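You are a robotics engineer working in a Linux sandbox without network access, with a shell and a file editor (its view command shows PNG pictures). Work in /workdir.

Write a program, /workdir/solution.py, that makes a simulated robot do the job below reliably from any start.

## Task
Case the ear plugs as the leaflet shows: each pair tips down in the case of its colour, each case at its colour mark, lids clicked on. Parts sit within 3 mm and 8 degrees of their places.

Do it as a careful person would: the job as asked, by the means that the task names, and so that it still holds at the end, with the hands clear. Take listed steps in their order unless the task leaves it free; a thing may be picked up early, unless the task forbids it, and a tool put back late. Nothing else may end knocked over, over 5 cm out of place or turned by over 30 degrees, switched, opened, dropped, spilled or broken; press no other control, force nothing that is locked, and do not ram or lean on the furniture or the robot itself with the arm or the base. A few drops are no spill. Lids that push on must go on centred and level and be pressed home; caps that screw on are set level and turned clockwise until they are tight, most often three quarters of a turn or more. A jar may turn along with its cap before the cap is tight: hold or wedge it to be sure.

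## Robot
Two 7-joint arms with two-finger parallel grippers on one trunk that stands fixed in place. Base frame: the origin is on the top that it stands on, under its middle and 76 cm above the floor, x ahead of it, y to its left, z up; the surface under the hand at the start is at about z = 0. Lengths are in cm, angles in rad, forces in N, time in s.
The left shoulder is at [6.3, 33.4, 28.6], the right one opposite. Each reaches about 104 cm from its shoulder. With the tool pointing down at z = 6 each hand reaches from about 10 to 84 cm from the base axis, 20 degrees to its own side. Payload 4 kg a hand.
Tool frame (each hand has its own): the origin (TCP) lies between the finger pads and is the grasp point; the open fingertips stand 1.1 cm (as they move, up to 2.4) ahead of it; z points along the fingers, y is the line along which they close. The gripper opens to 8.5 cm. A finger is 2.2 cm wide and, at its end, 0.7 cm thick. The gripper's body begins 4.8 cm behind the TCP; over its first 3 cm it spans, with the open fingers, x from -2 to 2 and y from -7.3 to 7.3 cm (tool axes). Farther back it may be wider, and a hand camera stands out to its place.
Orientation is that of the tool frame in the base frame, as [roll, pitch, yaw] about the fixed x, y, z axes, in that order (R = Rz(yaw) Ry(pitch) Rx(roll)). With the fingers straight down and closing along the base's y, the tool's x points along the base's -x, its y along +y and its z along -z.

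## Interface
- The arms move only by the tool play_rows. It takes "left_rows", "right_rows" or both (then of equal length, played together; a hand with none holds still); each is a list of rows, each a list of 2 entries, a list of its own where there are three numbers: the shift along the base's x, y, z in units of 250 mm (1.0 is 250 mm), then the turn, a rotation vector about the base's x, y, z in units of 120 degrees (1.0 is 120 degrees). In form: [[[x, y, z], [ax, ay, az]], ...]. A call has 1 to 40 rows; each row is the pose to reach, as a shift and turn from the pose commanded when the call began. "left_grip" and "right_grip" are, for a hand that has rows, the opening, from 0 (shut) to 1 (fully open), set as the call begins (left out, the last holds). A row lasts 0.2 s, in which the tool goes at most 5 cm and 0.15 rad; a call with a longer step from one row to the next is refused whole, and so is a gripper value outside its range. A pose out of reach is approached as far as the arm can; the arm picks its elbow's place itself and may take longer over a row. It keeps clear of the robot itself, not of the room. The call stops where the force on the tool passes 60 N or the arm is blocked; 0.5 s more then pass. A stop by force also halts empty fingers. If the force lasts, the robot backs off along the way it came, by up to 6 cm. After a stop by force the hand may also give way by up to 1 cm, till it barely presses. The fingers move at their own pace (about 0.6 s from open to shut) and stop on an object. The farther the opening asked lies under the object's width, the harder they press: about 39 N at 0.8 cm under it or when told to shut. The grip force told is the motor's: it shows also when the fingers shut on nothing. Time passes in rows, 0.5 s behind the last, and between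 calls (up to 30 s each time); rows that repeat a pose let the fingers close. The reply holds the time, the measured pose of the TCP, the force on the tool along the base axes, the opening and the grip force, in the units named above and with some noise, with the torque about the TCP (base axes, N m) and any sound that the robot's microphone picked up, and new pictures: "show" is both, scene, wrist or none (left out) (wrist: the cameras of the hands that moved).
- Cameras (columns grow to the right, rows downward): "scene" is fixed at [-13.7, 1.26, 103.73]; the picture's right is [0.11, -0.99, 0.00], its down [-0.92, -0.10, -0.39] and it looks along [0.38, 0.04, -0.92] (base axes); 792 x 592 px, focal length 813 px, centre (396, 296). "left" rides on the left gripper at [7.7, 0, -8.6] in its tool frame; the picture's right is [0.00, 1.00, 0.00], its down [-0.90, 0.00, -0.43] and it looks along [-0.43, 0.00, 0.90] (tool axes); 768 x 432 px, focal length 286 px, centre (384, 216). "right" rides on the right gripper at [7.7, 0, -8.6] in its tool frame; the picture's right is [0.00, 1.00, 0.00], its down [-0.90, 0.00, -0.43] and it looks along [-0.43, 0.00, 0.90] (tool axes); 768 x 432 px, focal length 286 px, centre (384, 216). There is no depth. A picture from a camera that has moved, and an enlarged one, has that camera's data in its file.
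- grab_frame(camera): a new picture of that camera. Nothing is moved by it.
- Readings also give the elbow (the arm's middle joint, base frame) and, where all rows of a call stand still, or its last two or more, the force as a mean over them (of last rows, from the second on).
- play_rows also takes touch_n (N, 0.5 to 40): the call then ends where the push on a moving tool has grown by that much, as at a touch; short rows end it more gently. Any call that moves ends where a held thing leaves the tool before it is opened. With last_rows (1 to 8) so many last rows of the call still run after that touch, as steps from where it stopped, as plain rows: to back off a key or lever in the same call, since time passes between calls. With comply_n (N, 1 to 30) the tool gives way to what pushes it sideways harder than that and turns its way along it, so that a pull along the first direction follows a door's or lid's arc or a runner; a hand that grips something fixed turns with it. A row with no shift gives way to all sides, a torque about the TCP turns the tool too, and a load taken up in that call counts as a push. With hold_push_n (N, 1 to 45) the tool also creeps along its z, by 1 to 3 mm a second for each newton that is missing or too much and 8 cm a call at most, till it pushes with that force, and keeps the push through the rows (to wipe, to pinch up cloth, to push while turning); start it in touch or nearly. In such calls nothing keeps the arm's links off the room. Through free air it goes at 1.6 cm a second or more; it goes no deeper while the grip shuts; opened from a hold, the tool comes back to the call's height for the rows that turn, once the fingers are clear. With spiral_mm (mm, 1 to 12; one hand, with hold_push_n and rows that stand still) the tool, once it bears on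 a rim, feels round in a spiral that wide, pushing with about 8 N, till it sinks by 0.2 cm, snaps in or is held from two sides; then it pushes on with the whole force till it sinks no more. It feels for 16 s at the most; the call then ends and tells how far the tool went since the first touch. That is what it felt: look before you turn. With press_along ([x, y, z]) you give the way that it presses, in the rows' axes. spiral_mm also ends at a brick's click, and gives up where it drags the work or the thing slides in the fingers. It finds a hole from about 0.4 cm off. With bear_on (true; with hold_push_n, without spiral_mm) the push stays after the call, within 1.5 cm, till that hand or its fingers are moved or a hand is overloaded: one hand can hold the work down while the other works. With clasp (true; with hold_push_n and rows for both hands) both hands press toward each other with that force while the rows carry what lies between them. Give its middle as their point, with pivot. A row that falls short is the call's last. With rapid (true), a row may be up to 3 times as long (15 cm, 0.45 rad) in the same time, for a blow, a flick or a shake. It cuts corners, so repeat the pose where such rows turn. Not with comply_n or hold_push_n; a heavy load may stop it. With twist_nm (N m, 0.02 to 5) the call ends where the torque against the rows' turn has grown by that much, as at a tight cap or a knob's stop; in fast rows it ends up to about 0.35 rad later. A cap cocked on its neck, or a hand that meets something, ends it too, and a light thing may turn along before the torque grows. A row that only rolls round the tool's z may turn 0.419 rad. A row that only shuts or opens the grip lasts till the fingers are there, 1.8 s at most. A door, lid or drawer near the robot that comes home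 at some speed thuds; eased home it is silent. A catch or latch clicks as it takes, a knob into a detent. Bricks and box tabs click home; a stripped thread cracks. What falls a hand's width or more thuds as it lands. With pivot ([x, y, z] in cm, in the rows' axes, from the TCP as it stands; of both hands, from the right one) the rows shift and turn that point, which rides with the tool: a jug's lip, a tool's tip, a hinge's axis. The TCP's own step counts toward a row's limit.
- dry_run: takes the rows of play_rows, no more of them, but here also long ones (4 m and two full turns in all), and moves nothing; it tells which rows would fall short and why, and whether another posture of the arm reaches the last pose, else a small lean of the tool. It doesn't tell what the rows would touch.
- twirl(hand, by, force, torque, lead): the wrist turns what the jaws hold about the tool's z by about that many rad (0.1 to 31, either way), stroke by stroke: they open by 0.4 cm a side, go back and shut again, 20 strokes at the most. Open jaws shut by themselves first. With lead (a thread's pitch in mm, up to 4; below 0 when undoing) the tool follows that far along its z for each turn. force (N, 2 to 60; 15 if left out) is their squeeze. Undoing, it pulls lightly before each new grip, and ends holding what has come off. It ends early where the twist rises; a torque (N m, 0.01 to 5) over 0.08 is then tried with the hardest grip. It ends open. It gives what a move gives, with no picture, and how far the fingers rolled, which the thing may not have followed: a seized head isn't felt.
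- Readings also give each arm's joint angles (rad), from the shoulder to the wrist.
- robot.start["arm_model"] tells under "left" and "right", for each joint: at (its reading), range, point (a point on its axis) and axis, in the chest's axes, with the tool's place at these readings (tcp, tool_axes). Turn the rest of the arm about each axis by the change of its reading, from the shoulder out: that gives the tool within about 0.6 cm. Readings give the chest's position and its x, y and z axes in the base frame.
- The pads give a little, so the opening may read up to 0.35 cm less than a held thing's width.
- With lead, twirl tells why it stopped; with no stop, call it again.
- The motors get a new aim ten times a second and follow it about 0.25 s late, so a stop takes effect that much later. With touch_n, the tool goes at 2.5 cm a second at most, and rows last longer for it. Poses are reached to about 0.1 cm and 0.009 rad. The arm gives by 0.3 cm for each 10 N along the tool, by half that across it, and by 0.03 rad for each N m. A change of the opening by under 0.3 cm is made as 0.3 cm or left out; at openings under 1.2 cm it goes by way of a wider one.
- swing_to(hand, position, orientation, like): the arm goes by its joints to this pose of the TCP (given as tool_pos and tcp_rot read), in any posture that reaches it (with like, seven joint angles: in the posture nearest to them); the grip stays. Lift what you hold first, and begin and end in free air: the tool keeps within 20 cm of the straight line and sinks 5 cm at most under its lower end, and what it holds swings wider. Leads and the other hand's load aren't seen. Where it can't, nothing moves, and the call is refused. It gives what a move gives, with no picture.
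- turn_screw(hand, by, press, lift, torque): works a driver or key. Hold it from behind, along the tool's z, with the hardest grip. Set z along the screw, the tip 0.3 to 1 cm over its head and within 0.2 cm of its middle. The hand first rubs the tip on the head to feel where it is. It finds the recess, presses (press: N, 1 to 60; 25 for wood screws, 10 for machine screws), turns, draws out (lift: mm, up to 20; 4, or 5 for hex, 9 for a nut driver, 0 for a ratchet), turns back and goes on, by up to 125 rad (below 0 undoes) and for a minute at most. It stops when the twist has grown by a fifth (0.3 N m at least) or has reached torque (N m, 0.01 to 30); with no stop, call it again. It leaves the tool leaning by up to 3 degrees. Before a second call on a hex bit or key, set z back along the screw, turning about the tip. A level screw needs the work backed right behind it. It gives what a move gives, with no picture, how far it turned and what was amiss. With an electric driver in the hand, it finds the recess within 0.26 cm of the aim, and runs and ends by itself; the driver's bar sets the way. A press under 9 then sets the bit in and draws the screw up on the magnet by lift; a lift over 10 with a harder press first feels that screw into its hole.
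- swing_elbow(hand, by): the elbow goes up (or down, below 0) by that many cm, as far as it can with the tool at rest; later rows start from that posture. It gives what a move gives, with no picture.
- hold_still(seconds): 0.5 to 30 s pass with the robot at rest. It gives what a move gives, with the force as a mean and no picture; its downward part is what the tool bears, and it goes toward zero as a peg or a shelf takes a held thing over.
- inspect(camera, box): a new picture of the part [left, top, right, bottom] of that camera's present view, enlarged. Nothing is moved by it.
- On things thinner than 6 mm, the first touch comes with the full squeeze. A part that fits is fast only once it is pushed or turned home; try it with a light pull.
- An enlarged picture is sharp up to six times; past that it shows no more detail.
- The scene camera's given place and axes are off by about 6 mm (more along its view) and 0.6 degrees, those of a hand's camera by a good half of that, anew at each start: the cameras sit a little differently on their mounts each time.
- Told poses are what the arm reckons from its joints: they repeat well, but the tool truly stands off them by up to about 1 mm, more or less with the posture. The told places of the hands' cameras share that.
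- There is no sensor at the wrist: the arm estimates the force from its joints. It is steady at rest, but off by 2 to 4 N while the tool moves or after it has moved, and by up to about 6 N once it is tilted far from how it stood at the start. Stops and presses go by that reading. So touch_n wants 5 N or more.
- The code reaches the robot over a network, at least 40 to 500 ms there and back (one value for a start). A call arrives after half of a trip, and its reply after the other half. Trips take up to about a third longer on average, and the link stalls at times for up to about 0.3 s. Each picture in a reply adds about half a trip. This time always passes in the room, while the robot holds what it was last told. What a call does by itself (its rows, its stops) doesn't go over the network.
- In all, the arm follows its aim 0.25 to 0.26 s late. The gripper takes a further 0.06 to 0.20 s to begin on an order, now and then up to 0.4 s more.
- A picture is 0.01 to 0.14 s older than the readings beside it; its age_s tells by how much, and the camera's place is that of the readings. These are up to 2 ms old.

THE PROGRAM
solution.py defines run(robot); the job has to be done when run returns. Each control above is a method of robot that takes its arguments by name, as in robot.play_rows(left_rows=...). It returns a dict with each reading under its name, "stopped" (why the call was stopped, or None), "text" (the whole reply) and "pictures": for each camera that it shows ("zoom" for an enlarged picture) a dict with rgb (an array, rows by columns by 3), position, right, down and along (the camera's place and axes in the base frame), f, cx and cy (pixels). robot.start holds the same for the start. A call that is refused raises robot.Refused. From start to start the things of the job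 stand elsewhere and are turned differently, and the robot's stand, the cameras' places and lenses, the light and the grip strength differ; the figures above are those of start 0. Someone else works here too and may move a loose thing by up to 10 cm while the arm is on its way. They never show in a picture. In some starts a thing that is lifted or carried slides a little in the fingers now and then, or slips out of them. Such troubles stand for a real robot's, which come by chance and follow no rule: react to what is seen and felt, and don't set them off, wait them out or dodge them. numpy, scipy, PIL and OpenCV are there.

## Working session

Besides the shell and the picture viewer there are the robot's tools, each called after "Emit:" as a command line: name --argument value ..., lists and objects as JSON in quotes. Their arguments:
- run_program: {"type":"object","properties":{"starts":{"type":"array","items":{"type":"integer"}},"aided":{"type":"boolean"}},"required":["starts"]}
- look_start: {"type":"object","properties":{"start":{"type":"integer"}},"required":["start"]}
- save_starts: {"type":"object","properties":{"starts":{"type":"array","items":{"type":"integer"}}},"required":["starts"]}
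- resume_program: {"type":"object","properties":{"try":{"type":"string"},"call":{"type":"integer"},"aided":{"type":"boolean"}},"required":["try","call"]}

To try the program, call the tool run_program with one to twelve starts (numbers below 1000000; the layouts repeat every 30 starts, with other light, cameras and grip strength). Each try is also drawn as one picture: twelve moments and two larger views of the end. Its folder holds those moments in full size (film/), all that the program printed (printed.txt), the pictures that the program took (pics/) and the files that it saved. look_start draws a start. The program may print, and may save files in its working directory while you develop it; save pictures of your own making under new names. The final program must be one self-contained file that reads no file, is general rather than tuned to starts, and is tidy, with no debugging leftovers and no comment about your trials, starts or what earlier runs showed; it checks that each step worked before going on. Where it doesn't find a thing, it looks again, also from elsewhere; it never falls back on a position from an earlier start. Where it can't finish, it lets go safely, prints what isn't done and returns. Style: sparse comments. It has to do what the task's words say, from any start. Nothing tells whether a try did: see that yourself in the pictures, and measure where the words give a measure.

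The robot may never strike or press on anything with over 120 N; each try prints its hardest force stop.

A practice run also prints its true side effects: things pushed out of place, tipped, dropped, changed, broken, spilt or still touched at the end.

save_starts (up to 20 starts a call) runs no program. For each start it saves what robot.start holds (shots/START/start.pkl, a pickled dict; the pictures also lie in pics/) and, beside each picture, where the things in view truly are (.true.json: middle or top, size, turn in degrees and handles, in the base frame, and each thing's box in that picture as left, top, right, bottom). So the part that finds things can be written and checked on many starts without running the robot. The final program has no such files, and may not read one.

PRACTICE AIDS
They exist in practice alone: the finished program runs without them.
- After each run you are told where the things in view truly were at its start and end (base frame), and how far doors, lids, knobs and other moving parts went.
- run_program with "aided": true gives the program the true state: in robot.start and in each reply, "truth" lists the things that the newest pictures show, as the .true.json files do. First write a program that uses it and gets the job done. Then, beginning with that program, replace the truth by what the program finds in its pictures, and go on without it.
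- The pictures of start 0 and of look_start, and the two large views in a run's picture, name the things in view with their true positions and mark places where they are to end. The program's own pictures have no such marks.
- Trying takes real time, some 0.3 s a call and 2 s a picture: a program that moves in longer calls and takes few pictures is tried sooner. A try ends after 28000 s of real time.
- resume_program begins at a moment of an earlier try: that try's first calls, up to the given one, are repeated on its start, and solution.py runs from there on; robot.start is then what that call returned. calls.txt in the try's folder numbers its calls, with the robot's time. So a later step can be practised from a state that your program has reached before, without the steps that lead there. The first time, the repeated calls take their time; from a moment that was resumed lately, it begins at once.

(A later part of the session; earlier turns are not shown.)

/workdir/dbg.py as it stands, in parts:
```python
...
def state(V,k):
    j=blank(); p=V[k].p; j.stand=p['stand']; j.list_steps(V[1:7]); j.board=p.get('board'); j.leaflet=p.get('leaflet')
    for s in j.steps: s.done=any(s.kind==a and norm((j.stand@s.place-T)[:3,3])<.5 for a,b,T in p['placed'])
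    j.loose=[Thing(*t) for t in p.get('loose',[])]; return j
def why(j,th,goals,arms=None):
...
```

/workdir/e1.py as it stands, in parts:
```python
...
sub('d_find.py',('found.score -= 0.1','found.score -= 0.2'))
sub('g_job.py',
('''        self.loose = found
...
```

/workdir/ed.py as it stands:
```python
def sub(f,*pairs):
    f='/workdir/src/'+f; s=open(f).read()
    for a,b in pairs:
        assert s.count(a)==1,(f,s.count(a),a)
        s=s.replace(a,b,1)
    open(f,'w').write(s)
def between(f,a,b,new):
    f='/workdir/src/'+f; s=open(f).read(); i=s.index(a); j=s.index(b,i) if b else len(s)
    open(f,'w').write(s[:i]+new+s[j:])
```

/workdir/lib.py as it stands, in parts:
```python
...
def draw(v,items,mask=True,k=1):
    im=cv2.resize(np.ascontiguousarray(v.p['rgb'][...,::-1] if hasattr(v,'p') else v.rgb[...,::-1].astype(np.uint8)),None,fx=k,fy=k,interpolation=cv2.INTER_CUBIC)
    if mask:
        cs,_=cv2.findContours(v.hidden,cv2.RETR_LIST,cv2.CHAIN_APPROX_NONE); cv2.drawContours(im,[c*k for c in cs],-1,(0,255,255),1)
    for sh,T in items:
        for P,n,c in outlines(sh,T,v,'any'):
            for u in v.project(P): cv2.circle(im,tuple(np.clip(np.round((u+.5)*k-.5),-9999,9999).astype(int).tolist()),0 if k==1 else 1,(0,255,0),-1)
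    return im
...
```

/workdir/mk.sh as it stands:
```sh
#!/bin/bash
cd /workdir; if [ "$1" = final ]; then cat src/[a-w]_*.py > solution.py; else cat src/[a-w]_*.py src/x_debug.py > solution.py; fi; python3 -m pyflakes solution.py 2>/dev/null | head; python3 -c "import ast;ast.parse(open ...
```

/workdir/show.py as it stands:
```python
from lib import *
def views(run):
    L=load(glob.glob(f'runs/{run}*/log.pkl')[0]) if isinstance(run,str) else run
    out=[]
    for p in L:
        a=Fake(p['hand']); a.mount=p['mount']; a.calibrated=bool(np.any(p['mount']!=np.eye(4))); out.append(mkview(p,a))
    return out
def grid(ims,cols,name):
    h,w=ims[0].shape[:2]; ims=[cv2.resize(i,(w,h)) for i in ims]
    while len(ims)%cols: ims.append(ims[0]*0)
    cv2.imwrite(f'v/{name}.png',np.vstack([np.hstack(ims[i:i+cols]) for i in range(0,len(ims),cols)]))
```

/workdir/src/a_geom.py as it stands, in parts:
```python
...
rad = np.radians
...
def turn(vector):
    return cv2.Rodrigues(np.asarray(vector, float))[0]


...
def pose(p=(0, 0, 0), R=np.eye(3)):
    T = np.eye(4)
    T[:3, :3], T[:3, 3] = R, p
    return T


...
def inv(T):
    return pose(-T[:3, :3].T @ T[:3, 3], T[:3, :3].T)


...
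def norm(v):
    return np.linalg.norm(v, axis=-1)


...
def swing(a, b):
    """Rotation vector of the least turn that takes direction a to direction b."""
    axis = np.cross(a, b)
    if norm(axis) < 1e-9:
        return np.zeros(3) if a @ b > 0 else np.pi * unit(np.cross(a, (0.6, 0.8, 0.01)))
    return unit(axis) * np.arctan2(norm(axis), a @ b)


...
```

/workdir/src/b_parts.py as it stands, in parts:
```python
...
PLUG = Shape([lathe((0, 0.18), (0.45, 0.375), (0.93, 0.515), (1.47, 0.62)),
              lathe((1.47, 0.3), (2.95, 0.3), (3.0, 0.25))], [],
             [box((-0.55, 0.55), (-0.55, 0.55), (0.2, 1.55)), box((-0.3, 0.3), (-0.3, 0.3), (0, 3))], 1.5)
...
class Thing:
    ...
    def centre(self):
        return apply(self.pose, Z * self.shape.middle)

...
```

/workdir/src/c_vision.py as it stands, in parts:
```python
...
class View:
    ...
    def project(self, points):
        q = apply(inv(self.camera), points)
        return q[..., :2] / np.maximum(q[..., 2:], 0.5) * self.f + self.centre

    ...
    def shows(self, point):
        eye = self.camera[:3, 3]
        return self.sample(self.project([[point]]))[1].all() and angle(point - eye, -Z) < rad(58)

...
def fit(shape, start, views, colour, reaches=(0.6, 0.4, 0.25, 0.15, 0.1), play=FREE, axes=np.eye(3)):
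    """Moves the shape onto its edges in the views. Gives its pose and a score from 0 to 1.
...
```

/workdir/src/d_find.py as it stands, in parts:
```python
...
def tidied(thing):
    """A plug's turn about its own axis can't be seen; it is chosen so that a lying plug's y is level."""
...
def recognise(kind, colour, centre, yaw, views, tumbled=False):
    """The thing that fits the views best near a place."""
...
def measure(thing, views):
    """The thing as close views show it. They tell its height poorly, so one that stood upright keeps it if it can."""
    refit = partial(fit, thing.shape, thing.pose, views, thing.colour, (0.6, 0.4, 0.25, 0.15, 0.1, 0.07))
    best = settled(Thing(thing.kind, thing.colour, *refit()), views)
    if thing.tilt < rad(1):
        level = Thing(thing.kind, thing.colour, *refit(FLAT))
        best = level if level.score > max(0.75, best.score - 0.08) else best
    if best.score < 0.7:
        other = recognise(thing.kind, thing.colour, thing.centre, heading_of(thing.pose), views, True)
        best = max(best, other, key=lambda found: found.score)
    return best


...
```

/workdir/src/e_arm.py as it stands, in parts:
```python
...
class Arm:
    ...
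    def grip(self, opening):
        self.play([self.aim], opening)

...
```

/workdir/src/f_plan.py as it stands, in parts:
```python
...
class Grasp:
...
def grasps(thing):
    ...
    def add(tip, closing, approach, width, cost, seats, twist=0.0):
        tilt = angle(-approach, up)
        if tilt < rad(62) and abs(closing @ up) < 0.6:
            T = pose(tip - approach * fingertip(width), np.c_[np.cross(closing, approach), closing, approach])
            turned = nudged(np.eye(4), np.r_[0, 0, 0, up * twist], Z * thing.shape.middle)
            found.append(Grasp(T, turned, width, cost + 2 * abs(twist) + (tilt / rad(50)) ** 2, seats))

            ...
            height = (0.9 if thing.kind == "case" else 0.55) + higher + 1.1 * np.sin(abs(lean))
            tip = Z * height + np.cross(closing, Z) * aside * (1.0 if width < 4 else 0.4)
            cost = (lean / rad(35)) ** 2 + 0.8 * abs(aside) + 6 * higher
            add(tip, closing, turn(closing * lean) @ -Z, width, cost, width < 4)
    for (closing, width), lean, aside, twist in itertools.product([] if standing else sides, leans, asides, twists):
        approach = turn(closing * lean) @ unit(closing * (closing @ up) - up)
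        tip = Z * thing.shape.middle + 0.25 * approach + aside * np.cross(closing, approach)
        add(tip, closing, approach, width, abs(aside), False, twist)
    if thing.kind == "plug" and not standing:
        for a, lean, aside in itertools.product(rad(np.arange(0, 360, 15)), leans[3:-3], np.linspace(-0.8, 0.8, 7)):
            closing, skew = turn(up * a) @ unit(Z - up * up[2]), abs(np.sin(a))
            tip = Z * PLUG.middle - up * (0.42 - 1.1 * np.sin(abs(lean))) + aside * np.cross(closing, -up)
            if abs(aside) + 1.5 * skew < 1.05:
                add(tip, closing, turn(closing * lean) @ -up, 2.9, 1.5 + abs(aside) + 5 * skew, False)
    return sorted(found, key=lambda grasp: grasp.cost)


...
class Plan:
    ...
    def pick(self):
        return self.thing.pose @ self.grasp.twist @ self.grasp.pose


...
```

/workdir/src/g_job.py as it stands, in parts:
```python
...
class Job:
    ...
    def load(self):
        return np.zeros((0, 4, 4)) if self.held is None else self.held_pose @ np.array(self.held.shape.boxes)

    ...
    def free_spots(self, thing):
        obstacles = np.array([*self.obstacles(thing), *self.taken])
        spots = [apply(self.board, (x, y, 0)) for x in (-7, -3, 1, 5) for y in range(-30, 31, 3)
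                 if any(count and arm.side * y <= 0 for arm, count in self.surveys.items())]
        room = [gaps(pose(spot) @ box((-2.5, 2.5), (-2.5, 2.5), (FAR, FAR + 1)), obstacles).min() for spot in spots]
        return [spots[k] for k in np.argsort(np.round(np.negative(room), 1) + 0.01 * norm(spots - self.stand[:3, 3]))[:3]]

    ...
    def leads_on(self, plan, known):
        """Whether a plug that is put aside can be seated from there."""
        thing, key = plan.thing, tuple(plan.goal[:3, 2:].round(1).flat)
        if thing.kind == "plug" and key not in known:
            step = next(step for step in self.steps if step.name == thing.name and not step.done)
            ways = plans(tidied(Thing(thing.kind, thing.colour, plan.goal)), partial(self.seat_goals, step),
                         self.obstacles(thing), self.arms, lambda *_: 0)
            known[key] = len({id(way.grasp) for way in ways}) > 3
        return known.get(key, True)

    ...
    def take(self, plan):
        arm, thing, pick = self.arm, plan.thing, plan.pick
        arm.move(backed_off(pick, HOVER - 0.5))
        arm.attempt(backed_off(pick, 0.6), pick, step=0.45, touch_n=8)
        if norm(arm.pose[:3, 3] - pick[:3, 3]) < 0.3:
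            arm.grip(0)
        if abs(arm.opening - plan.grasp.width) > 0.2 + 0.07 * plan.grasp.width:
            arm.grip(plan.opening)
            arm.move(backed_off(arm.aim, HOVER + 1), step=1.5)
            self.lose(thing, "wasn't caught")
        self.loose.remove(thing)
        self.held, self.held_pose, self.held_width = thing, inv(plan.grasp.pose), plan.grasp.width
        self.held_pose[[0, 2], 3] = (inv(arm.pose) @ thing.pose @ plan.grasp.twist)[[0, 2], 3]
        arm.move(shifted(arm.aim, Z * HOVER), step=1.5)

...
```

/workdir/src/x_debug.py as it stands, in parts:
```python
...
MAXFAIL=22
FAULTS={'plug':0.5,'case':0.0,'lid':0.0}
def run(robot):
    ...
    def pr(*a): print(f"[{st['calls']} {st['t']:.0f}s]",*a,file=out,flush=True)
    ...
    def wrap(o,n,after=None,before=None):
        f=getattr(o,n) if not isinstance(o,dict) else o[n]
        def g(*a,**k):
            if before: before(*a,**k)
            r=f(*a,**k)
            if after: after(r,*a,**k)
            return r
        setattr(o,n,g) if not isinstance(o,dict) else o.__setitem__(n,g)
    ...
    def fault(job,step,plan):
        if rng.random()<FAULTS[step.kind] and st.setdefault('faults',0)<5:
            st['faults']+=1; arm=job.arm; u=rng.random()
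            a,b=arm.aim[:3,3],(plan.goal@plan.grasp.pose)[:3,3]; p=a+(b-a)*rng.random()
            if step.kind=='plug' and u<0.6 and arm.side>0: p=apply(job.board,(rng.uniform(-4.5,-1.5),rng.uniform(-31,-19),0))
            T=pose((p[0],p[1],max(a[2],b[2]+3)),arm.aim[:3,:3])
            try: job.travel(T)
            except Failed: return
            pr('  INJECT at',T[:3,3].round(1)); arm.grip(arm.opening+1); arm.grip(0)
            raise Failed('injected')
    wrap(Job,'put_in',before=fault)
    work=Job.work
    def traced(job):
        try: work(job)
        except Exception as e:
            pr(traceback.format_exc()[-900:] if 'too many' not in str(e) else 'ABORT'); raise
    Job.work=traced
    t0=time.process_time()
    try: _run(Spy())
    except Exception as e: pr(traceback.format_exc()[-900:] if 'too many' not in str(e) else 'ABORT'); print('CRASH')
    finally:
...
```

```bash
cd /workdir && sed -n '/^def resting_poses/,/^def tidied/p' src/d_find.py; cat > t9.py <<'EOF'
from dbg import *
L=load('runs/031_start16/log.pkl'); V=views(L)
ks=[i for i,p in enumerate(L) if 1004<p['call']<=1050 and p['name'] in('survey','line_up')]
j=state(V,ks[-1]); j.surveys[j.arms[0]]=1; j.surveys[j.arms[1]]=1
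for t in j.loose: print(t.name,t.centre.round(1),round(np.degrees(t.tilt)),t.pose[:3,2].round(2),round(t.score,2))
th=[t for t in j.loose if t.name=='red plug'][0]
vs=[V[k] for k in ks if V[k].shows(th.centre)]
th.pose=pose((34.5,-2.5,2.3),turn(swing(Z,np.array([np.sin(rad(148))*-1,0,np.cos(rad(148))]))))@pose(-Z*1.5)
best=None
for a in range(0,360,45):
    T=pose((34.5,-2.5,2.3),turn(Z*rad(a))@turn(Y*rad(148)))@pose(-Z*1.5)
    r=fit(PLUG,T,vs,'red',(.6,.4,.25,.15,.1,.07))
    if best is None or r[1]>best[1]: best=r
th.pose,th.score=best; tidied(th); print(th.centre,th.pose[:3,2],np.degrees(th.tilt),th.score)
st=[s for s in j.steps if s.name=='red plug' and not s.done][0]
why(j,th,partial(j.seat_goals,st))
why(j,th,partial(j.spare_goals,th,j.free_spots(th)))
ims=[]
for v in vs:
        u=v.project([th.centre])[0].astype(int); k=3 if v.p['name']=='survey' else 1; im=draw(v,[(th.shape,th.pose)],False,k)
        im=cv2.copyMakeBorder(im,160,160,160,160,0); ims.append(im[u[1]*k:u[1]*k+320,u[0]*k:u[0]*k+320])
grid(ims[-8:],4,'s8')
EOF
python3 t9.py
```

```text
def resting_poses(kind, centre, yaw, tumbled):
    """The ways a thing with its middle about there may stand or lie."""
    if kind == "plug":
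        turns = [np.eye(3)] + [turn(Z * a) @ turn(Y * rad(80)) for a in rad(np.arange(0, 360, 40))]
    else:
        sides = [np.zeros(3)] + ([X * np.pi / 2, -X * np.pi / 2] + [X * np.pi] * (kind == "case") if tumbled else [])
        turns = [turn(Z * (yaw + a)) @ turn(side) for side in sides for a in (0, 0.5, -0.5, np.pi / 2)]
        if tumbled:
            turns += [turn(Z * a) @ turn(Y * np.pi / 2) for a in rad(np.arange(0, 360, 45))]
    return [pose(centre - R[:, 2] * SHAPES[kind].middle, R) for R in turns]


def tidied(thing):
clear lid [40.9 20.1  2.2] 0 [-0.  0.  1.] 0.86
clear lid [33.4 25.9  2.1] 0 [-0. -0.  1.] 0.82
clear lid [39.1 13.9  2.1] 0 [-0.  0.  1.] 0.79
clear lid [40.3 -8.2  2.1] 0 [-0.  0.  1.] 0.78
red plug [34.8 -2.5  3. ] 100 [ 0.99 -0.03 -0.17] 0.71
[34.42054071 -2.48353209  2.44621578] [ 0.54387759 -0.00731088 -0.83913272] 147.04864963096946 0.5904050335872073
red plug [34.4 -2.5  2.4] 147 {'nogoal': 972}
red plug [34.4 -2.5  2.4] 147 {'pick17/1': 372, 'pick17/0': 369, 'pick44/14': 34, 'pick44/15': 20, 'pick44/13': 20, 'ok': 18, 'pick9/16': 14, 'pick29/3': 14, 'pick29/2': 14, 'pick44/17': 12, 'pick9/15': 12, 'pick44/16': 10, 'pick9/13': 10, 'pick29/4': 5, 'pick29/5': 5, 'pick0/17': 5, 'pick9/14': 4, 'pick27/6': 4, 'pick27/7': 4, 'pick41/7': 3, 'pick41/6': 3, 'pick29/7': 3, 'pick29/6': 3, 'pick21/7': 3, 'pick14/17': 3, 'pick43/9': 1, 'pick43/8': 1, 'pick27/4': 1, 'pick27/5': 1, 'pick43/7': 1, 'pick14/1': 1, 'pick14/0': 1, 'pick43/6': 1}
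```

View /workdir/v/s8.png

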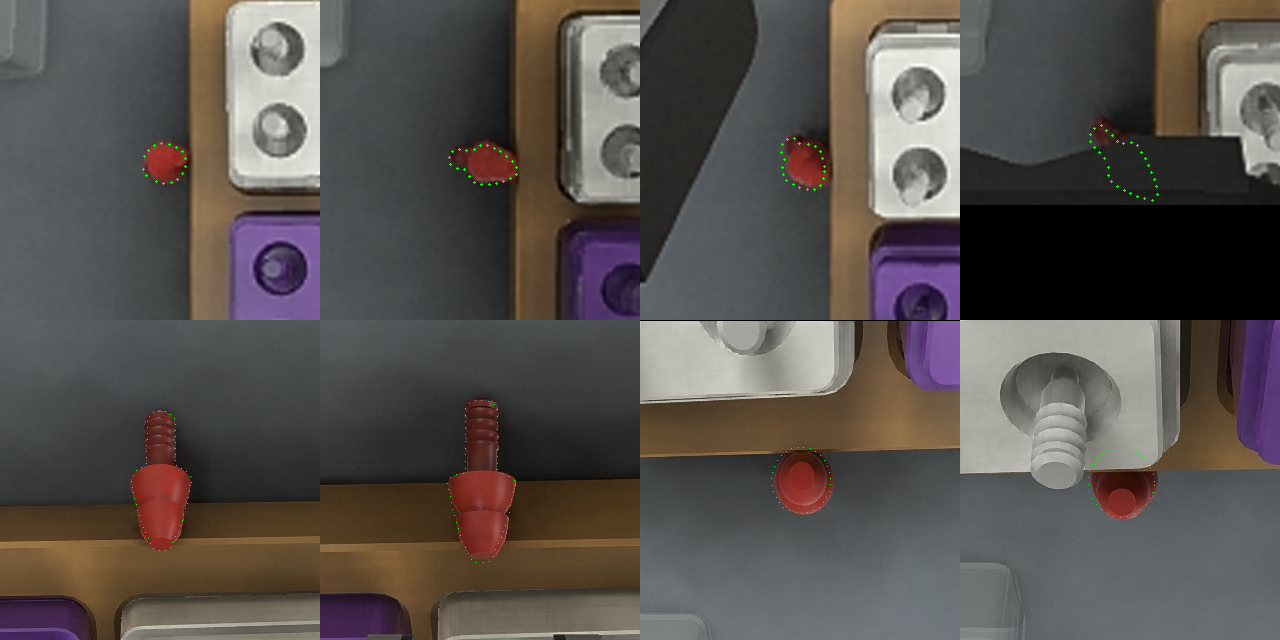

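```bash
cd /workdir && python3 - <<'EOF'
from ed import *
sub('f_plan.py',("""            tip = Z * PLUG.middle - up * (0.42 - 1.1 * np.sin(abs(lean))) + aside * np.cross(closing, -up)
            if abs(aside) + 1.5 * skew < 1.05:
                add(tip, closing, turn(closing * lean) @ -up, 2.9, 1.5 + abs(aside) + 5 * skew, False)
""","""            approach = turn(closing * lean) @ -up
            if abs(aside) + 1.5 * skew < 1.05:
                tip = Z * PLUG.middle - 0.42 * up + aside * np.cross(closing, approach)
                add(tip, closing, approach, 2.9, 1.5 + abs(aside) + 5 * skew, False)
"""),
("""    if thing.kind == "plug" and not standing:
""","""    if thing.kind == "plug" and abs(up[2]) < 0.3:
"""))
sub('d_find.py',("""for a in rad(np.arange(0, 360, 40))]
""","""for a in rad(np.arange(0, 360, 40))]
        if tumbled:
            turns += [turn(Z * a) @ turn(Y * tilt) for tilt in rad((45, 145)) for a in rad(np.arange(0, 360, 90))]
"""),
("    if best.score < 0.7:\n        other","    if best.score < (0.7 if best.tilt < rad(7) else 0.8):\n        other"))
sub('g_job.py',("""        if thing.kind == "plug" and key not in known:""","""        if thing.kind == "plug" and thing.tilt < rad(105) and key not in known:"""),
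('''        """Whether a plug that is put aside can be seated from there."""''','''        """Whether a plug that is put aside can be seated from there. One with its tip up will topple."""'''),
("""        if norm(arm.pose[:3, 3] - pick[:3, 3]) < 0.3:
            arm.grip(0)
        if abs(arm.opening - plan.grasp.width) > 0.2 + 0.07 * plan.grasp.width:
""","""        if norm(arm.pose[:3, 3] - pick[:3, 3]) < 0.3:
            arm.grip(0)
        anyhow = thing.kind == "plug" and not plan.grasp.seats and 0.3 < arm.opening < plan.opening - 0.3
        if not anyhow and abs(arm.opening - plan.grasp.width) > 0.2 + 0.07 * plan.grasp.width:
"""),
("thing, inv(plan.grasp.pose), plan.grasp.width","thing, inv(plan.grasp.pose), arm.opening"))
sub('x_debug.py',("    work=Job.work\n","""    wrap(Arm,'grip',lambda r,arm,o:o==0 and pr('  shut',arm.opening,arm.reply[arm.name+'_contact_force']))
    work=Job.work
"""),("FAULTS={'plug':0.5,'case':0.0,'lid':0.0}","FAULTS={'plug':0.45,'case':0.3,'lid':0.4}"),("st.setdefault('faults',0)<5","st.setdefault(step.kind,0)<(5 if step.kind=='plug' else 2)"),("st['faults']+=1","st[step.kind]+=1"))
EOF
./mk.sh
cat >> t9.py <<'EOF'
for a in (0,2):
    two=[v for v in vs if v.p['name']=='line_up'][a:a+2]; t0=Thing(*two[0].p['thing']); r=measure(t0,two); print(np.degrees(t0.tilt).round(),r.centre.round(2),np.degrees(r.tilt).round(),round(r.score,2))
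sv=[v for v in vs if v.p['name']=='survey']
r=recognise('plug','red',np.array([34.4,-2.5,2.2]),0,sv,True); print(r.centre.round(2),np.degrees(r.tilt).round(),round(r.score,2))
EOF
python3 t9.py | tail -4
```

```text
1605 solution.py
red plug [34.4 -2.5  2.4] 147 {'pick17/1': 224, 'pick17/0': 221, 'pick44/14': 34, 'pick44/15': 20, 'pick44/13': 20, 'ok': 18, 'pick9/16': 14, 'pick44/17': 12, 'pick9/15': 12, 'pick44/16': 10, 'pick9/13': 10, 'pick29/4': 5, 'pick29/5': 5, 'pick0/17': 5, 'pick9/14': 4, 'pick27/6': 4, 'pick27/7': 4, 'pick41/7': 3, 'pick41/6': 3, 'pick29/7': 3, 'pick29/6': 3, 'pick21/7': 3, 'pick14/17': 3, 'pick43/9': 1, 'pick43/8': 1, 'pick27/4': 1, 'pick27/5': 1, 'pick43/7': 1, 'pick14/1': 1, 'pick14/0': 1, 'pick43/6': 1, 'pick29/3': 1, 'pick29/2': 1}
33.0 [34.39 -2.49  2.34] 146.0 0.85
100.0 [34.45 -2.43  2.44] 147.0 0.75
[34.37 -2.6   2.39] 147.0 0.64
```

Emit:
run_program --starts '[46,33,54,41,37]' --aided true

```text
start 46: the program ran to its end; ended at 1607 s after 1355 calls; force stops 0; side effects: none; picture: runs/032_start46/film.png
truly, at the start (base frame, cm): sample case middle [21.4, 37.3, 2.1], turned 52.0 degrees; sample ear plug middle [23.9, -25.3, 2.4], turned -36.0 degrees; sample ear plug middle [33.6, -11.0, 2.4], turned 101.0 degrees; sample case middle [34.7, 24.5, 2.1], turned -98.0 degrees; sample ear plug middle [20.0, -10.3, 1.5], turned -51.0 degrees; sample ear plug middle [36.2, -28.8, 2.4], turned -104.0 degrees; sample case middle [35.0, 36.9, 2.1], turned 10.0 degrees; sample ear plug middle [30.1, -31.0, 1.5], turned 45.0 degrees; sample ear plug middle [32.7, -18.2, 2.6], turned -90.0 degrees; sample case middle [21.7, 25.6, 2.1], turned -169.0 degrees; sample ear plug middle [21.4, -18.2, 2.4],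 turned 179.0 degrees; sample ear plug middle [36.4, -20.4, 2.4], turned 118.0 degrees; sample case lid middle [40.9, 20.1, 2.1], turned 79.0 degrees; sample case lid middle [39.2, 14.0, 2.1], turned -179.0 degrees; sample case lid middle [40.0, -2.0, 2.1], turned -170.0 degrees; sample case lid middle [40.3, -8.2, 2.1], turned -92.0 degrees
truly, at the end (base frame, cm): sample case middle [30.5, 14.3, 3.5], turned 90.0 degrees; sample ear plug middle [30.5, 13.1, 4.4], turned -50.0 degrees; sample ear plug middle [30.5, 15.4, 4.4], turned 103.0 degrees; sample case middle [30.5, 8.2, 3.8], turned -90.0 degrees; sample ear plug middle [33.7, 26.0, 2.4], turned -84.0 degrees; sample ear plug middle [30.5, 9.2, 5.0], turned 167.0 degrees; sample case middle [30.6, 2.0, 3.5], turned 90.0 degrees; sample ear plug middle [30.5, 3.1, 4.4], turned 42.0 degrees; sample ear plug middle [30.5, 0.8, 4.4], turned -97.0 degrees; sample case middle [30.5, -4.3, 3.5], turned -90.0 degrees; sample ear plug middle [30.5, -5.4, 4.4], turned 173.0 degrees; sample ear plug middle [30.5, -3.1, 4.4], turned -170.0 degrees; sample case lid middle [30.5, 14.3, 5.3], turned 90.0 degrees; sample case lid middle [30.5, 2.0, 5.4], turned -90.0 degrees; sample case lid middle [40.0, -2.0, 2.1], turned -170.0 degrees; sample case lid middle [30.5, -4.3, 5.3], turned -90.0 degrees
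teal case: injected
teal case: the teal case lodged on the pocket's rim
purple case: the purple case isn't where it was
purple case: injected
red plug: injected
red plug: injected
red plug: injected
teal plug: injected
teal plug: the teal plug doesn't go home
teal plug: injected
red lid: injected
red lid: injected
Not done: teal plug, teal lid

start 33: the program ran to its end; ended at 3747 s after 3238 calls; force stops 0; side effects: none; picture: runs/032_start33/film.png
truly, at the start (base frame, cm): sample case middle [29.3, 23.0, 2.1], turned 116.0 degrees; sample ear plug middle [21.3, -31.5, 2.4], turned -5.0 degrees; sample ear plug middle [32.7, -24.0, 2.6], turned -90.0 degrees; sample case middle [34.7, 14.5, 2.1], turned -98.0 degrees; sample ear plug middle [22.5, -25.3, 2.4], turned 54.0 degrees; sample ear plug middle [37.8, -41.1, 1.5], turned -176.0 degrees; sample case middle [35.1, 23.8, 2.1], turned -94.0 degrees; sample ear plug middle [30.4, -38.4, 2.4], turned 115.0 degrees; sample ear plug middle [32.7, -28.2, 2.6], turned -90.0 degrees; sample case middle [18.9, 13.3, 1.7], turned -103.0 degrees; sample ear plug middle [26.3, -28.2, 2.6], turned -90.0 degrees; sample ear plug middle [36.6, -30.7, 2.4], turned 17.0 degrees; sample case lid middle [41.0, 10.5, 2.1], turned 100.0 degrees; sample case lid middle [41.0, 1.3, 2.1], turned 87.0 degrees; sample case lid middle [40.3, -9.4, 2.1], turned -87.0 degrees; sample case lid middle [43.2, -17.1, 2.1], turned 152.0 degrees
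truly, at the end (base frame, cm): sample case middle [30.5, 4.3, 3.5], turned 90.0 degrees; sample ear plug middle [30.5, 5.4, 4.4], turned 0.0 degrees; sample ear plug middle [30.5, 3.1, 4.4], turned -81.0 degrees; sample case middle [30.5, -1.9, 3.5], turned -90.0 degrees; sample ear plug middle [30.5, -0.8, 4.4], turned 55.0 degrees; sample ear plug middle [30.5, -3.0, 4.4], turned -88.0 degrees; sample case middle [30.5, -8.1, 3.5], turned -90.0 degrees; sample ear plug middle [30.5, -9.3, 4.4], turned -136.0 degrees; sample ear plug middle [30.5, -7.0, 4.4], turned -89.0 degrees; sample case middle [30.5, -14.3, 3.5], turned -90.0 degrees; sample ear plug middle [27.0, -25.9, 4.3], turned -97.0 degrees; sample ear plug middle [30.5, -13.2, 4.4], turned 19.0 degrees; sample case lid middle [29.5, 16.0, 2.1], turned 90.0 degrees; sample case lid middle [30.5, 4.3, 5.3], turned 90.0 degrees; sample case lid middle [31.6, -2.5, 5.4], turned -96.0 degrees; sample case lid middle [30.5, -8.1, 5.3], turned -90.0 degrees
teal plug: injected
white plug: injected
white plug: the white plug can't be got at
white plug: the white plug isn't where it seemed to be
white plug: the white plug can't be got at
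white plug: no white plug is in sight
white plug: the white plug can't be got at
white plug: the white plug can't be got at
white plug: the white plug isn't where it seemed to be
white plug: the white plug can't be got at
white plug: the white plug can't be got at
white plug: the white plug isn't where it seemed to be
white plug: the white plug can't be got at
white plug: the white plug can't be got at
white plug: the white plug isn't where it seemed to be
white plug: the white plug can't be got at
white plug: the white plug isn't where it seemed to be
white plug: the white plug isn't where it seemed to be
teal lid: injected
Not done: white plug, teal lid, white lid

start 54: the program ran to its end; ended at 4056 s after 3183 calls; force stops 2, the hardest at 74 N; side effects: none; picture: runs/032_start54/film.png
truly, at the start (base frame, cm): sample case middle [18.1, 22.4, 2.1], turned -69.0 degrees; sample ear plug middle [17.9, -34.6, 2.4], turned 171.0 degrees; sample ear plug middle [33.6, -24.7, 2.4], turned 154.0 degrees; sample case middle [28.2, 12.6, 2.1], turned -111.0 degrees; sample ear plug middle [24.5, -37.9, 2.4], turned -51.0 degrees; sample case middle [24.9, 23.2, 2.1], turned -62.0 degrees; sample ear plug middle [20.8, -41.1, 1.5], turned 41.0 degrees; sample ear plug middle [27.7, -28.2, 2.6], turned -90.0 degrees; sample case middle [13.9, 10.2, 1.6], turned 94.0 degrees; sample ear plug middle [33.5, -33.1, 2.4], turned -104.0 degrees; sample case lid middle [35.3, 8.2, 2.1], turned -86.0 degrees; sample case lid middle [36.4, -0.1, 2.1], turned 10.0 degrees; sample case lid middle [35.3, -9.4, 2.1], turned -87.0 degrees; sample case lid middle [39.0, -19.0, 2.1], turned -74.0 degrees; sampler leaflet middle [51.2, 8.8, 13.3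], turned -90.0 degrees; sample stand middle [24.3, -5.0, 2.0], turned -90.0 degrees
truly, at the end (base frame, cm): sample case middle [23.6, 20.6, 3.5], turned -82.0 degrees; sample case middle [24.6, 14.2, 4.0], turned -82.0 degrees; sample ear plug middle [24.5, 15.1, 5.2], turned -52.0 degrees; sample ear plug middle [24.0, 17.4, 4.9], turned -35.0 degrees; sample case middle [25.3, 8.3, 3.5], turned -82.0 degrees; sample ear plug middle [20.8, -41.1, 1.5], turned 41.0 degrees; sample ear plug middle [25.2, 9.4, 4.4], turned 19.0 degrees; sample case middle [26.2, 2.2, 3.5], turned -82.0 degrees; sample ear plug middle [26.3, 1.0, 4.4], turned 17.0 degrees; sample ear plug middle [26.0, 3.3, 4.4], turned -114.0 degrees; sample case lid middle [30.7, -13.5, 2.1], turned -79.0 degrees; sample case lid middle [26.2, 2.1, 5.4], turned 98.0 degrees; sample case lid middle [35.3, -9.2, 2.1], turned -87.0 degrees; sample case lid middle [23.6, 20.7, 5.3], turned -82.0 degrees; camera head middle [25.3, -64.6, 38.6], turned to -0.0 degrees (shut -45.0, open 45.0); camera swivel arm middle [25.6, -63.5, 38.3], turned to -0.0 degrees (shut -90.0, open 90.0)
truly, parts that move: camera head turns from -45 (shut) to 45 (open) degrees: -0 at the start, -0 to -0 on the way, -0 at the end; camera swivel arm turns from -90 (shut) to 90 (open) degrees: -0 at the start, -0 to -0 on the way, -0 at the end; right mouse button slides from 0 (shut) to 1 (open) mm: -0 at the start, -0 to -0 on the way, -0 at the end
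purple case: injected
purple case: the stand has moved
teal plug: the teal plug doesn't sit right
teal plug: injected
teal plug: the teal plug doesn't go home
teal plug: the teal plug doesn't go home
teal plug: the teal plug doesn't go home
teal plug: the teal plug doesn't go home
teal plug: injected
teal plug: no teal plug is in sight
purple plug: injected
purple plug: no purple plug is in sight
teal plug: no teal plug is in sight
purple plug: no purple plug is in sight
red lid: injected
red lid: injected
red lid: the clear lid doesn't go home
red lid: the clear lid doesn't go home
red lid: the clear lid doesn't go home
red lid: the clear lid isn't where it was
red lid: the clear lid doesn't go home
Not done: teal plug, purple plug, teal lid, purple lid

start 41: the program ran to its end; ended at 2398 s after 1927 calls; force stops 0; side effects: camera pan was changed; camera head was changed; picture: runs/032_start41/film.png
truly, at the start (base frame, cm): sample case middle [29.0, 36.4, 2.1], turned 142.0 degrees; sample ear plug middle [21.3, -22.3, 2.4], turned -70.0 degrees; sample ear plug middle [32.7, -14.0, 2.6], turned -90.0 degrees; sample case middle [34.7, 24.5, 2.1], turned -98.0 degrees; sample ear plug middle [21.8, -15.4, 2.4], turned -15.0 degrees; sample ear plug middle [29.5, -29.3, 2.4], turned 73.0 degrees; sample case middle [35.1, 33.8, 2.1], turned -94.0 degrees; sample ear plug middle [26.6, -31.5, 1.5], turned 157.0 degrees; sample ear plug middle [36.0, -17.9, 2.4], turned -104.0 degrees; sample case middle [26.5, 26.8, 2.1], turned -63.0 degrees; sample ear plug middle [23.5, -18.9, 2.4], turned -93.0 degrees; sample ear plug middle [32.7, -22.4, 2.6], turned -90.0 degrees; sample case lid middle [40.3, 18.2, 2.1], turned -86.0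 degrees; sample case lid middle [37.6, 11.3, 2.1], turned 175.0 degrees; sample case lid middle [38.7, -1.5, 2.1], turned 37.0 degrees; sample case lid middle [37.8, -10.9, 2.1], turned 74.0 degrees
truly, at the end (base frame, cm): sample case middle [30.5, 14.3, 3.5], turned 90.0 degrees; sample case middle [30.5, 8.1, 3.5], turned -90.0 degrees; sample ear plug middle [30.6, 9.1, 4.5], turned 134.0 degrees; sample case middle [30.6, 2.0, 3.5], turned -90.0 degrees; sample ear plug middle [30.6, 0.8, 4.4], turned 116.0 degrees; sample ear plug middle [30.6, 3.1, 4.4], turned -15.0 degrees; sample case middle [30.5, -4.3, 3.5], turned -90.0 degrees; sample ear plug middle [31.2, -4.7, 5.2], turned 7.0 degrees; sample ear plug middle [30.6, -5.4, 4.4], turned -83.0 degrees; sample case lid middle [30.5, 14.3, 5.3], turned -90.0 degrees; sample case lid middle [30.6, 2.0, 5.3], turned -90.0 degrees; sample case lid middle [37.3, 4.3, 2.5], turned 85.0 degrees; sample case lid middle [37.1, -2.1, 2.5], turned 92.0 degrees; camera cable middle [41.4, -48.1, 13.2]; laptop power plug middle [46.4, -41.7, 7.8], turned -154.0 degrees; right mouse button middle [44.8, -35.4, 2.5], slid to -0.0 (shut 0.0, open 0.1)
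truly, parts that move: right mouse button slides from 0 (shut) to 1 (open) mm: -0 at the start, -0 to -0 on the way, -0 at the end
red case: injected
purple case: injected
red plug: injected
teal plug: injected
teal plug: injected
teal plug: injected
teal plug: the teal plug can't be got at
teal plug: injected
teal plug: the teal plug can't be got at
teal plug: the teal plug can't be got at
teal plug: the teal plug doesn't sit right
teal plug: no teal plug is in sight
red lid: injected
red lid: injected
purple lid: the clear lid can't be got at
purple lid: the clear lid can't be got at
white lid: the clear lid can't be got at
white lid: the clear lid can't be got at
white lid: the clear lid can't be got at
white lid: the clear lid can't be got at
white lid: the clear lid can't be got at
white lid: the clear lid can't be got at
white lid: the clear lid can't be got at
Stopped: too many failures.
Not done: teal plug, teal lid, white lid

start 37: the program ran to its end; ended at 1794 s after 1323 calls; force stops 0; side effects: none; picture: runs/032_start37/film.png
truly, at the start (base frame, cm): sample case middle [28.6, 24.9, 2.1], turned 58.0 degrees; sample ear plug middle [26.3, -32.4, 2.6], turned -90.0 degrees; sample ear plug middle [32.7, -24.0, 2.6], turned -90.0 degrees; sample case middle [34.7, 14.5, 2.1], turned -98.0 degrees; sample ear plug middle [35.0, -35.6, 2.4], turned 20.0 degrees; sample case middle [35.8, 25.6, 2.1], turned -164.0 degrees; sample ear plug middle [18.9, -37.6, 0.6], turned 125.0 degrees; sample ear plug middle [32.7, -28.2, 2.6], turned -90.0 degrees; sample case middle [21.9, 18.5, 2.1], turned 73.0 degrees; sample ear plug middle [32.7, -32.4, 2.6], turned -90.0 degrees; sample case lid middle [40.7, 3.9, 2.1], turned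 136.0 degrees; sample case lid middle [40.3, -3.1, 2.1], turned -23.0 degrees; sample case lid middle [39.7, -10.8, 2.1], turned 49.0 degrees; sample case lid middle [44.9, -18.0, 2.0], turned -8.0 degrees; sampler leaflet middle [56.0, 8.5, 13.3], turned -90.0 degrees; grey parts board middle [32.5, -5.0, 1.4], turned -90.0 degrees
truly, at the end (base frame, cm): sample case middle [30.5, 4.3, 3.5], turned 90.0 degrees; sample case middle [30.5, -1.9, 3.5], turned -90.0 degrees; sample ear plug middle [30.5, -0.8, 4.4], turned 33.0 degrees; sample ear plug middle [30.5, -3.1, 4.4], turned 10.0 degrees; sample case middle [30.5, -8.1, 3.5], turned -90.0 degrees; sample ear plug middle [30.4, -9.3, 4.4], turned 58.0 degrees; sample ear plug middle [30.4, -7.0, 4.4], turned -103.0 degrees; sample case middle [30.4, -14.3, 3.5], turned 90.0 degrees; sample case lid middle [36.9, 6.3, 2.5], turned 120.0 degrees; sample case lid middle [30.5, -1.9, 5.3], turned -90.0 degrees; sample case lid middle [30.5, 4.3, 5.3], turned 90.0 degrees; sample case lid middle [30.5, -8.1, 5.3], turned -90.0 degrees; demonstration ear block middle [26.5, 43.4, 2.1], turned -90.0 degrees; sampler leaflet middle [56.0, 8.5, 13.3], turned -90.0 degrees; sample stand middle [29.3, -5.0, 2.0], turned -90.0 degrees
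truly, parts that move: right mouse button slides from 0 (shut) to 1 (open) mm: -0 at the start, -0 to -0 on the way, -0 at the end; camera head turns from -45 (shut) to 45 (open) degrees: -0 at the start, -0 to -0 on the way, -0 at the end
red case: injected
purple case: injected
red plug: injected
red plug: injected
teal plug: injected
teal plug: injected
teal plug: injected
red lid: injected
red lid: injected
white lid: the clear lid can't be got at
white lid: the clear lid can't be got at
white lid: the clear lid can't be got at
white lid: the clear lid can't be got at
white lid: the clear lid can't be got at
white lid: the clear lid can't be got at
white lid: the clear lid can't be got at
white lid: the clear lid can't be got at
white lid: the clear lid can't be got at
white lid: the clear lid can't be got at
white lid: the clear lid can't be got at
white lid: the clear lid can't be got at
white lid: the clear lid can't be got at
white lid: the clear lid can't be got at
Stopped: too many failures.
Not done: white lid
```

```bash
cd /workdir && grep -vE "seen|held|lower|home|sits|shut|stand \[|stock" runs/032_start54/out.txt | sed -n '1,30p' | cut -c1-230; echo; grep -E "^\[[0-9]+ [0-9]+s\]     \. " runs/032_start41/out.txt | grep -v dry_run | grep -v "heard" | cut -c1-250 | head; grep -E "^\[[0-9]+ [0-9]+s\]     \. " runs/032_start54/out.txt | grep -v dry_run | grep -v "heard" | cut -c1-250 | head
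```

```text
[21 34s]     . dry_run [None] ['right hand would fall short: row 1 (row 1: joint 4 at its end (1 is at the shoulder); short by 2.8 cm and 0.105 rad; no clear posture reaches the last pose from here; it does with the tool turned by
[24 36s] cal right [24.33 -4.97  3.1 ] 0.91 [0.31 0.17 0.38] [-0.003 -0.002 -0.009]
[46 53s] == red case
[49 53s]   plan right direct cost 1.0 open 4.7 at [18.1 22.4  2.1] head -69>-90 lean 10>10
[71 83s] == teal case
[74 83s]   plan right direct cost 0.8 open 4.7 at [28.2 12.6  2.1] head -111>-90 lean 0>0
[96 107s] == purple case
[99 107s]   plan right direct cost 0.8 open 4.7 at [24.9 23.2  2.1] head -241>-270 lean 0>0
[112 127s]   INJECT at [25.5 -5.1  8.6]
[114 129s]   FAIL injected w 3.16
[118 135s]     . play_rows [[-2.7, -0.8, 3.4]] ['stops so far: 1, the hardest at 67 N', 'stopped in row 7 (right hand): the force on the tool passed its limit at 67 N (the readings are from after the stop); the commanded pose is n
[120 137s]     . play_rows [[10.2, -12.2, 30.4]] ['stops so far: 1, the hardest at 67 N']
[122 138s]     . play_rows [[0.9, -4.9, 5.1]] ['stops so far: 2, the hardest at 74 N', 'stopped in row 3 (right hand): the force on the tool passed its limit at 74 N (the readings are from after the stop); the commanded pose is no
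[124 140s]     . play_rows [[-0.2, -0.2, 4.4]] ['stops so far: 2, the hardest at 74 N']
[126 142s]     . play_rows [[-0.7, 0.7, -0.3]] ['stops so far: 2, the hardest at 74 N']
[127 143s]     . play_rows [[-1.6, -0.1, -1.6]] ['stops so far: 2, the hardest at 74 N', "stopped in row 2 (right hand): the force on the tool changed by as much as was asked; the commanded pose now lies on the row's line, as far 
[128 144s]     . play_rows [[-2.3, 2.4, -1.3]] ['stops so far: 2, the hardest at 74 N']
[130 146s]     . play_rows [[-0.2, -4.5, 17.2]] ['stops so far: 2, the hardest at 74 N']
[132 148s]     . play_rows [[2.5, -6.6, 27.2]] ['stops so far: 2, the hardest at 74 N']
[133 149s]     . play_rows [[-1.6, -0.4, 1.0]] ['stops so far: 2, the hardest at 74 N', "stopped in row 3 (right hand): the force on the tool changed by as much as was asked; the commanded pose now lies on the row's line, as far a
[134 151s]     . play_rows [[-2.2, 1.2, -2.7]] ['stops so far: 2, the hardest at 74 N']
[135 153s]     . play_rows [[-2.3, 0.6, -0.8]] ['stops so far: 2, the hardest at 74 N', "stopped in row 9 (right hand): the force on the tool changed by as much as was asked; the commanded pose now lies on the row's line, as far a
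[136 154s]     . play_rows [[-2.0, -0.3, -1.9]] ['stops so far: 2, the hardest at 74 N']
[138 156s]     . play_rows [[-2.2, 0.3, -3.3]] ['stops so far: 2, the hardest at 74 N']
[141 163s]     . play_rows [[-1.0, 1.2, -0.3]] ['stops so far: 2, the hardest at 74 N']
[144 166s]     . play_rows [[-1.1, 0.9, -1.3]] ['stops so far: 2, the hardest at 74 N']
[147 168s]     . play_rows [[-2.1, 1.4, -2.0]] ['stops so far: 2, the hardest at 74 N']
[150 170s]     . play_rows [[-2.4, 1.3, -1.0]] ['stops so far: 2, the hardest at 74 N']
[153 172s]     . play_rows [[-0.9, 1.5, -1.0]] ['stops so far: 2, the hardest at 74 N']
[156 174s]     . play_rows [[-1.3, 1.8, -0.5]] ['stops so far: 2, the hardest at 74 N']

[1019 1250s]     . play_rows [[-0.7, -0.9, -1.6]] ['the right forearm leant on something, up to 5 N']
[1021 1251s]     . play_rows [[-0.1, -2.9, -2.0]] ['the right forearm leant on something, up to 29 N']
[1569 1967s]     . play_rows [[1.4, -0.5, -0.9]] ["stopped in row 7 (left hand): the force on the tool changed by as much as was asked; the commanded pose now lies on the row's line, as far along as the tool got"]
[1570 1969s]     . play_rows [[0.3, -0.4, 2.4]] ["stopped in row 6 (left hand): the force on the tool changed by as much as was asked; the commanded pose now lies on the row's line, as far along as the tool got"]
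[1575 1976s]     . play_rows [[0.3, 0.4, 3.1]] ["stopped in row 10 (left hand): the force on the tool changed by as much as was asked; the commanded pose now lies on the row's line, as far along as the tool got"]
[1718 2160s]     . play_rows [[0.0, -1.6, -0.3]] ["stopped in row 7 (right hand): the force on the tool changed by as much as was asked; the commanded pose now lies on the row's line, as far along as the tool got"]
[1719 2162s]     . play_rows [[-0.7, -2.3, 2.3]] ["stopped in row 7 (right hand): the force on the tool changed by as much as was asked; the commanded pose now lies on the row's line, as far along as the tool got"]
[1724 2170s]     . play_rows [[-0.1, 0.0, 2.2]] ["stopped in row 11 (right hand): the force on the tool changed by as much as was asked; the commanded pose now lies on the row's line, as far along as the tool got"]
[118 135s]     . play_rows [[-2.7, -0.8, 3.4]] ['stops so far: 1, the hardest at 67 N', 'stopped in row 7 (right hand): the force on the tool passed its limit at 67 N (the readings are from after the stop); the commanded pose is now the measured one'
[120 137s]     . play_rows [[10.2, -12.2, 30.4]] ['stops so far: 1, the hardest at 67 N']
[122 138s]     . play_rows [[0.9, -4.9, 5.1]] ['stops so far: 2, the hardest at 74 N', 'stopped in row 3 (right hand): the force on the tool passed its limit at 74 N (the readings are from after the stop); the commanded pose is now the measured one']
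[124 140s]     . play_rows [[-0.2, -0.2, 4.4]] ['stops so far: 2, the hardest at 74 N']
[126 142s]     . play_rows [[-0.7, 0.7, -0.3]] ['stops so far: 2, the hardest at 74 N']
[127 143s]     . play_rows [[-1.6, -0.1, -1.6]] ['stops so far: 2, the hardest at 74 N', "stopped in row 2 (right hand): the force on the tool changed by as much as was asked; the commanded pose now lies on the row's line, as far along as the tool go
[128 144s]     . play_rows [[-2.3, 2.4, -1.3]] ['stops so far: 2, the hardest at 74 N']
[130 146s]     . play_rows [[-0.2, -4.5, 17.2]] ['stops so far: 2, the hardest at 74 N']
[132 148s]     . play_rows [[2.5, -6.6, 27.2]] ['stops so far: 2, the hardest at 74 N']
[133 149s]     . play_rows [[-1.6, -0.4, 1.0]] ['stops so far: 2, the hardest at 74 N', "stopped in row 3 (right hand): the force on the tool changed by as much as was asked; the commanded pose now lies on the row's line, as far along as the tool got
```

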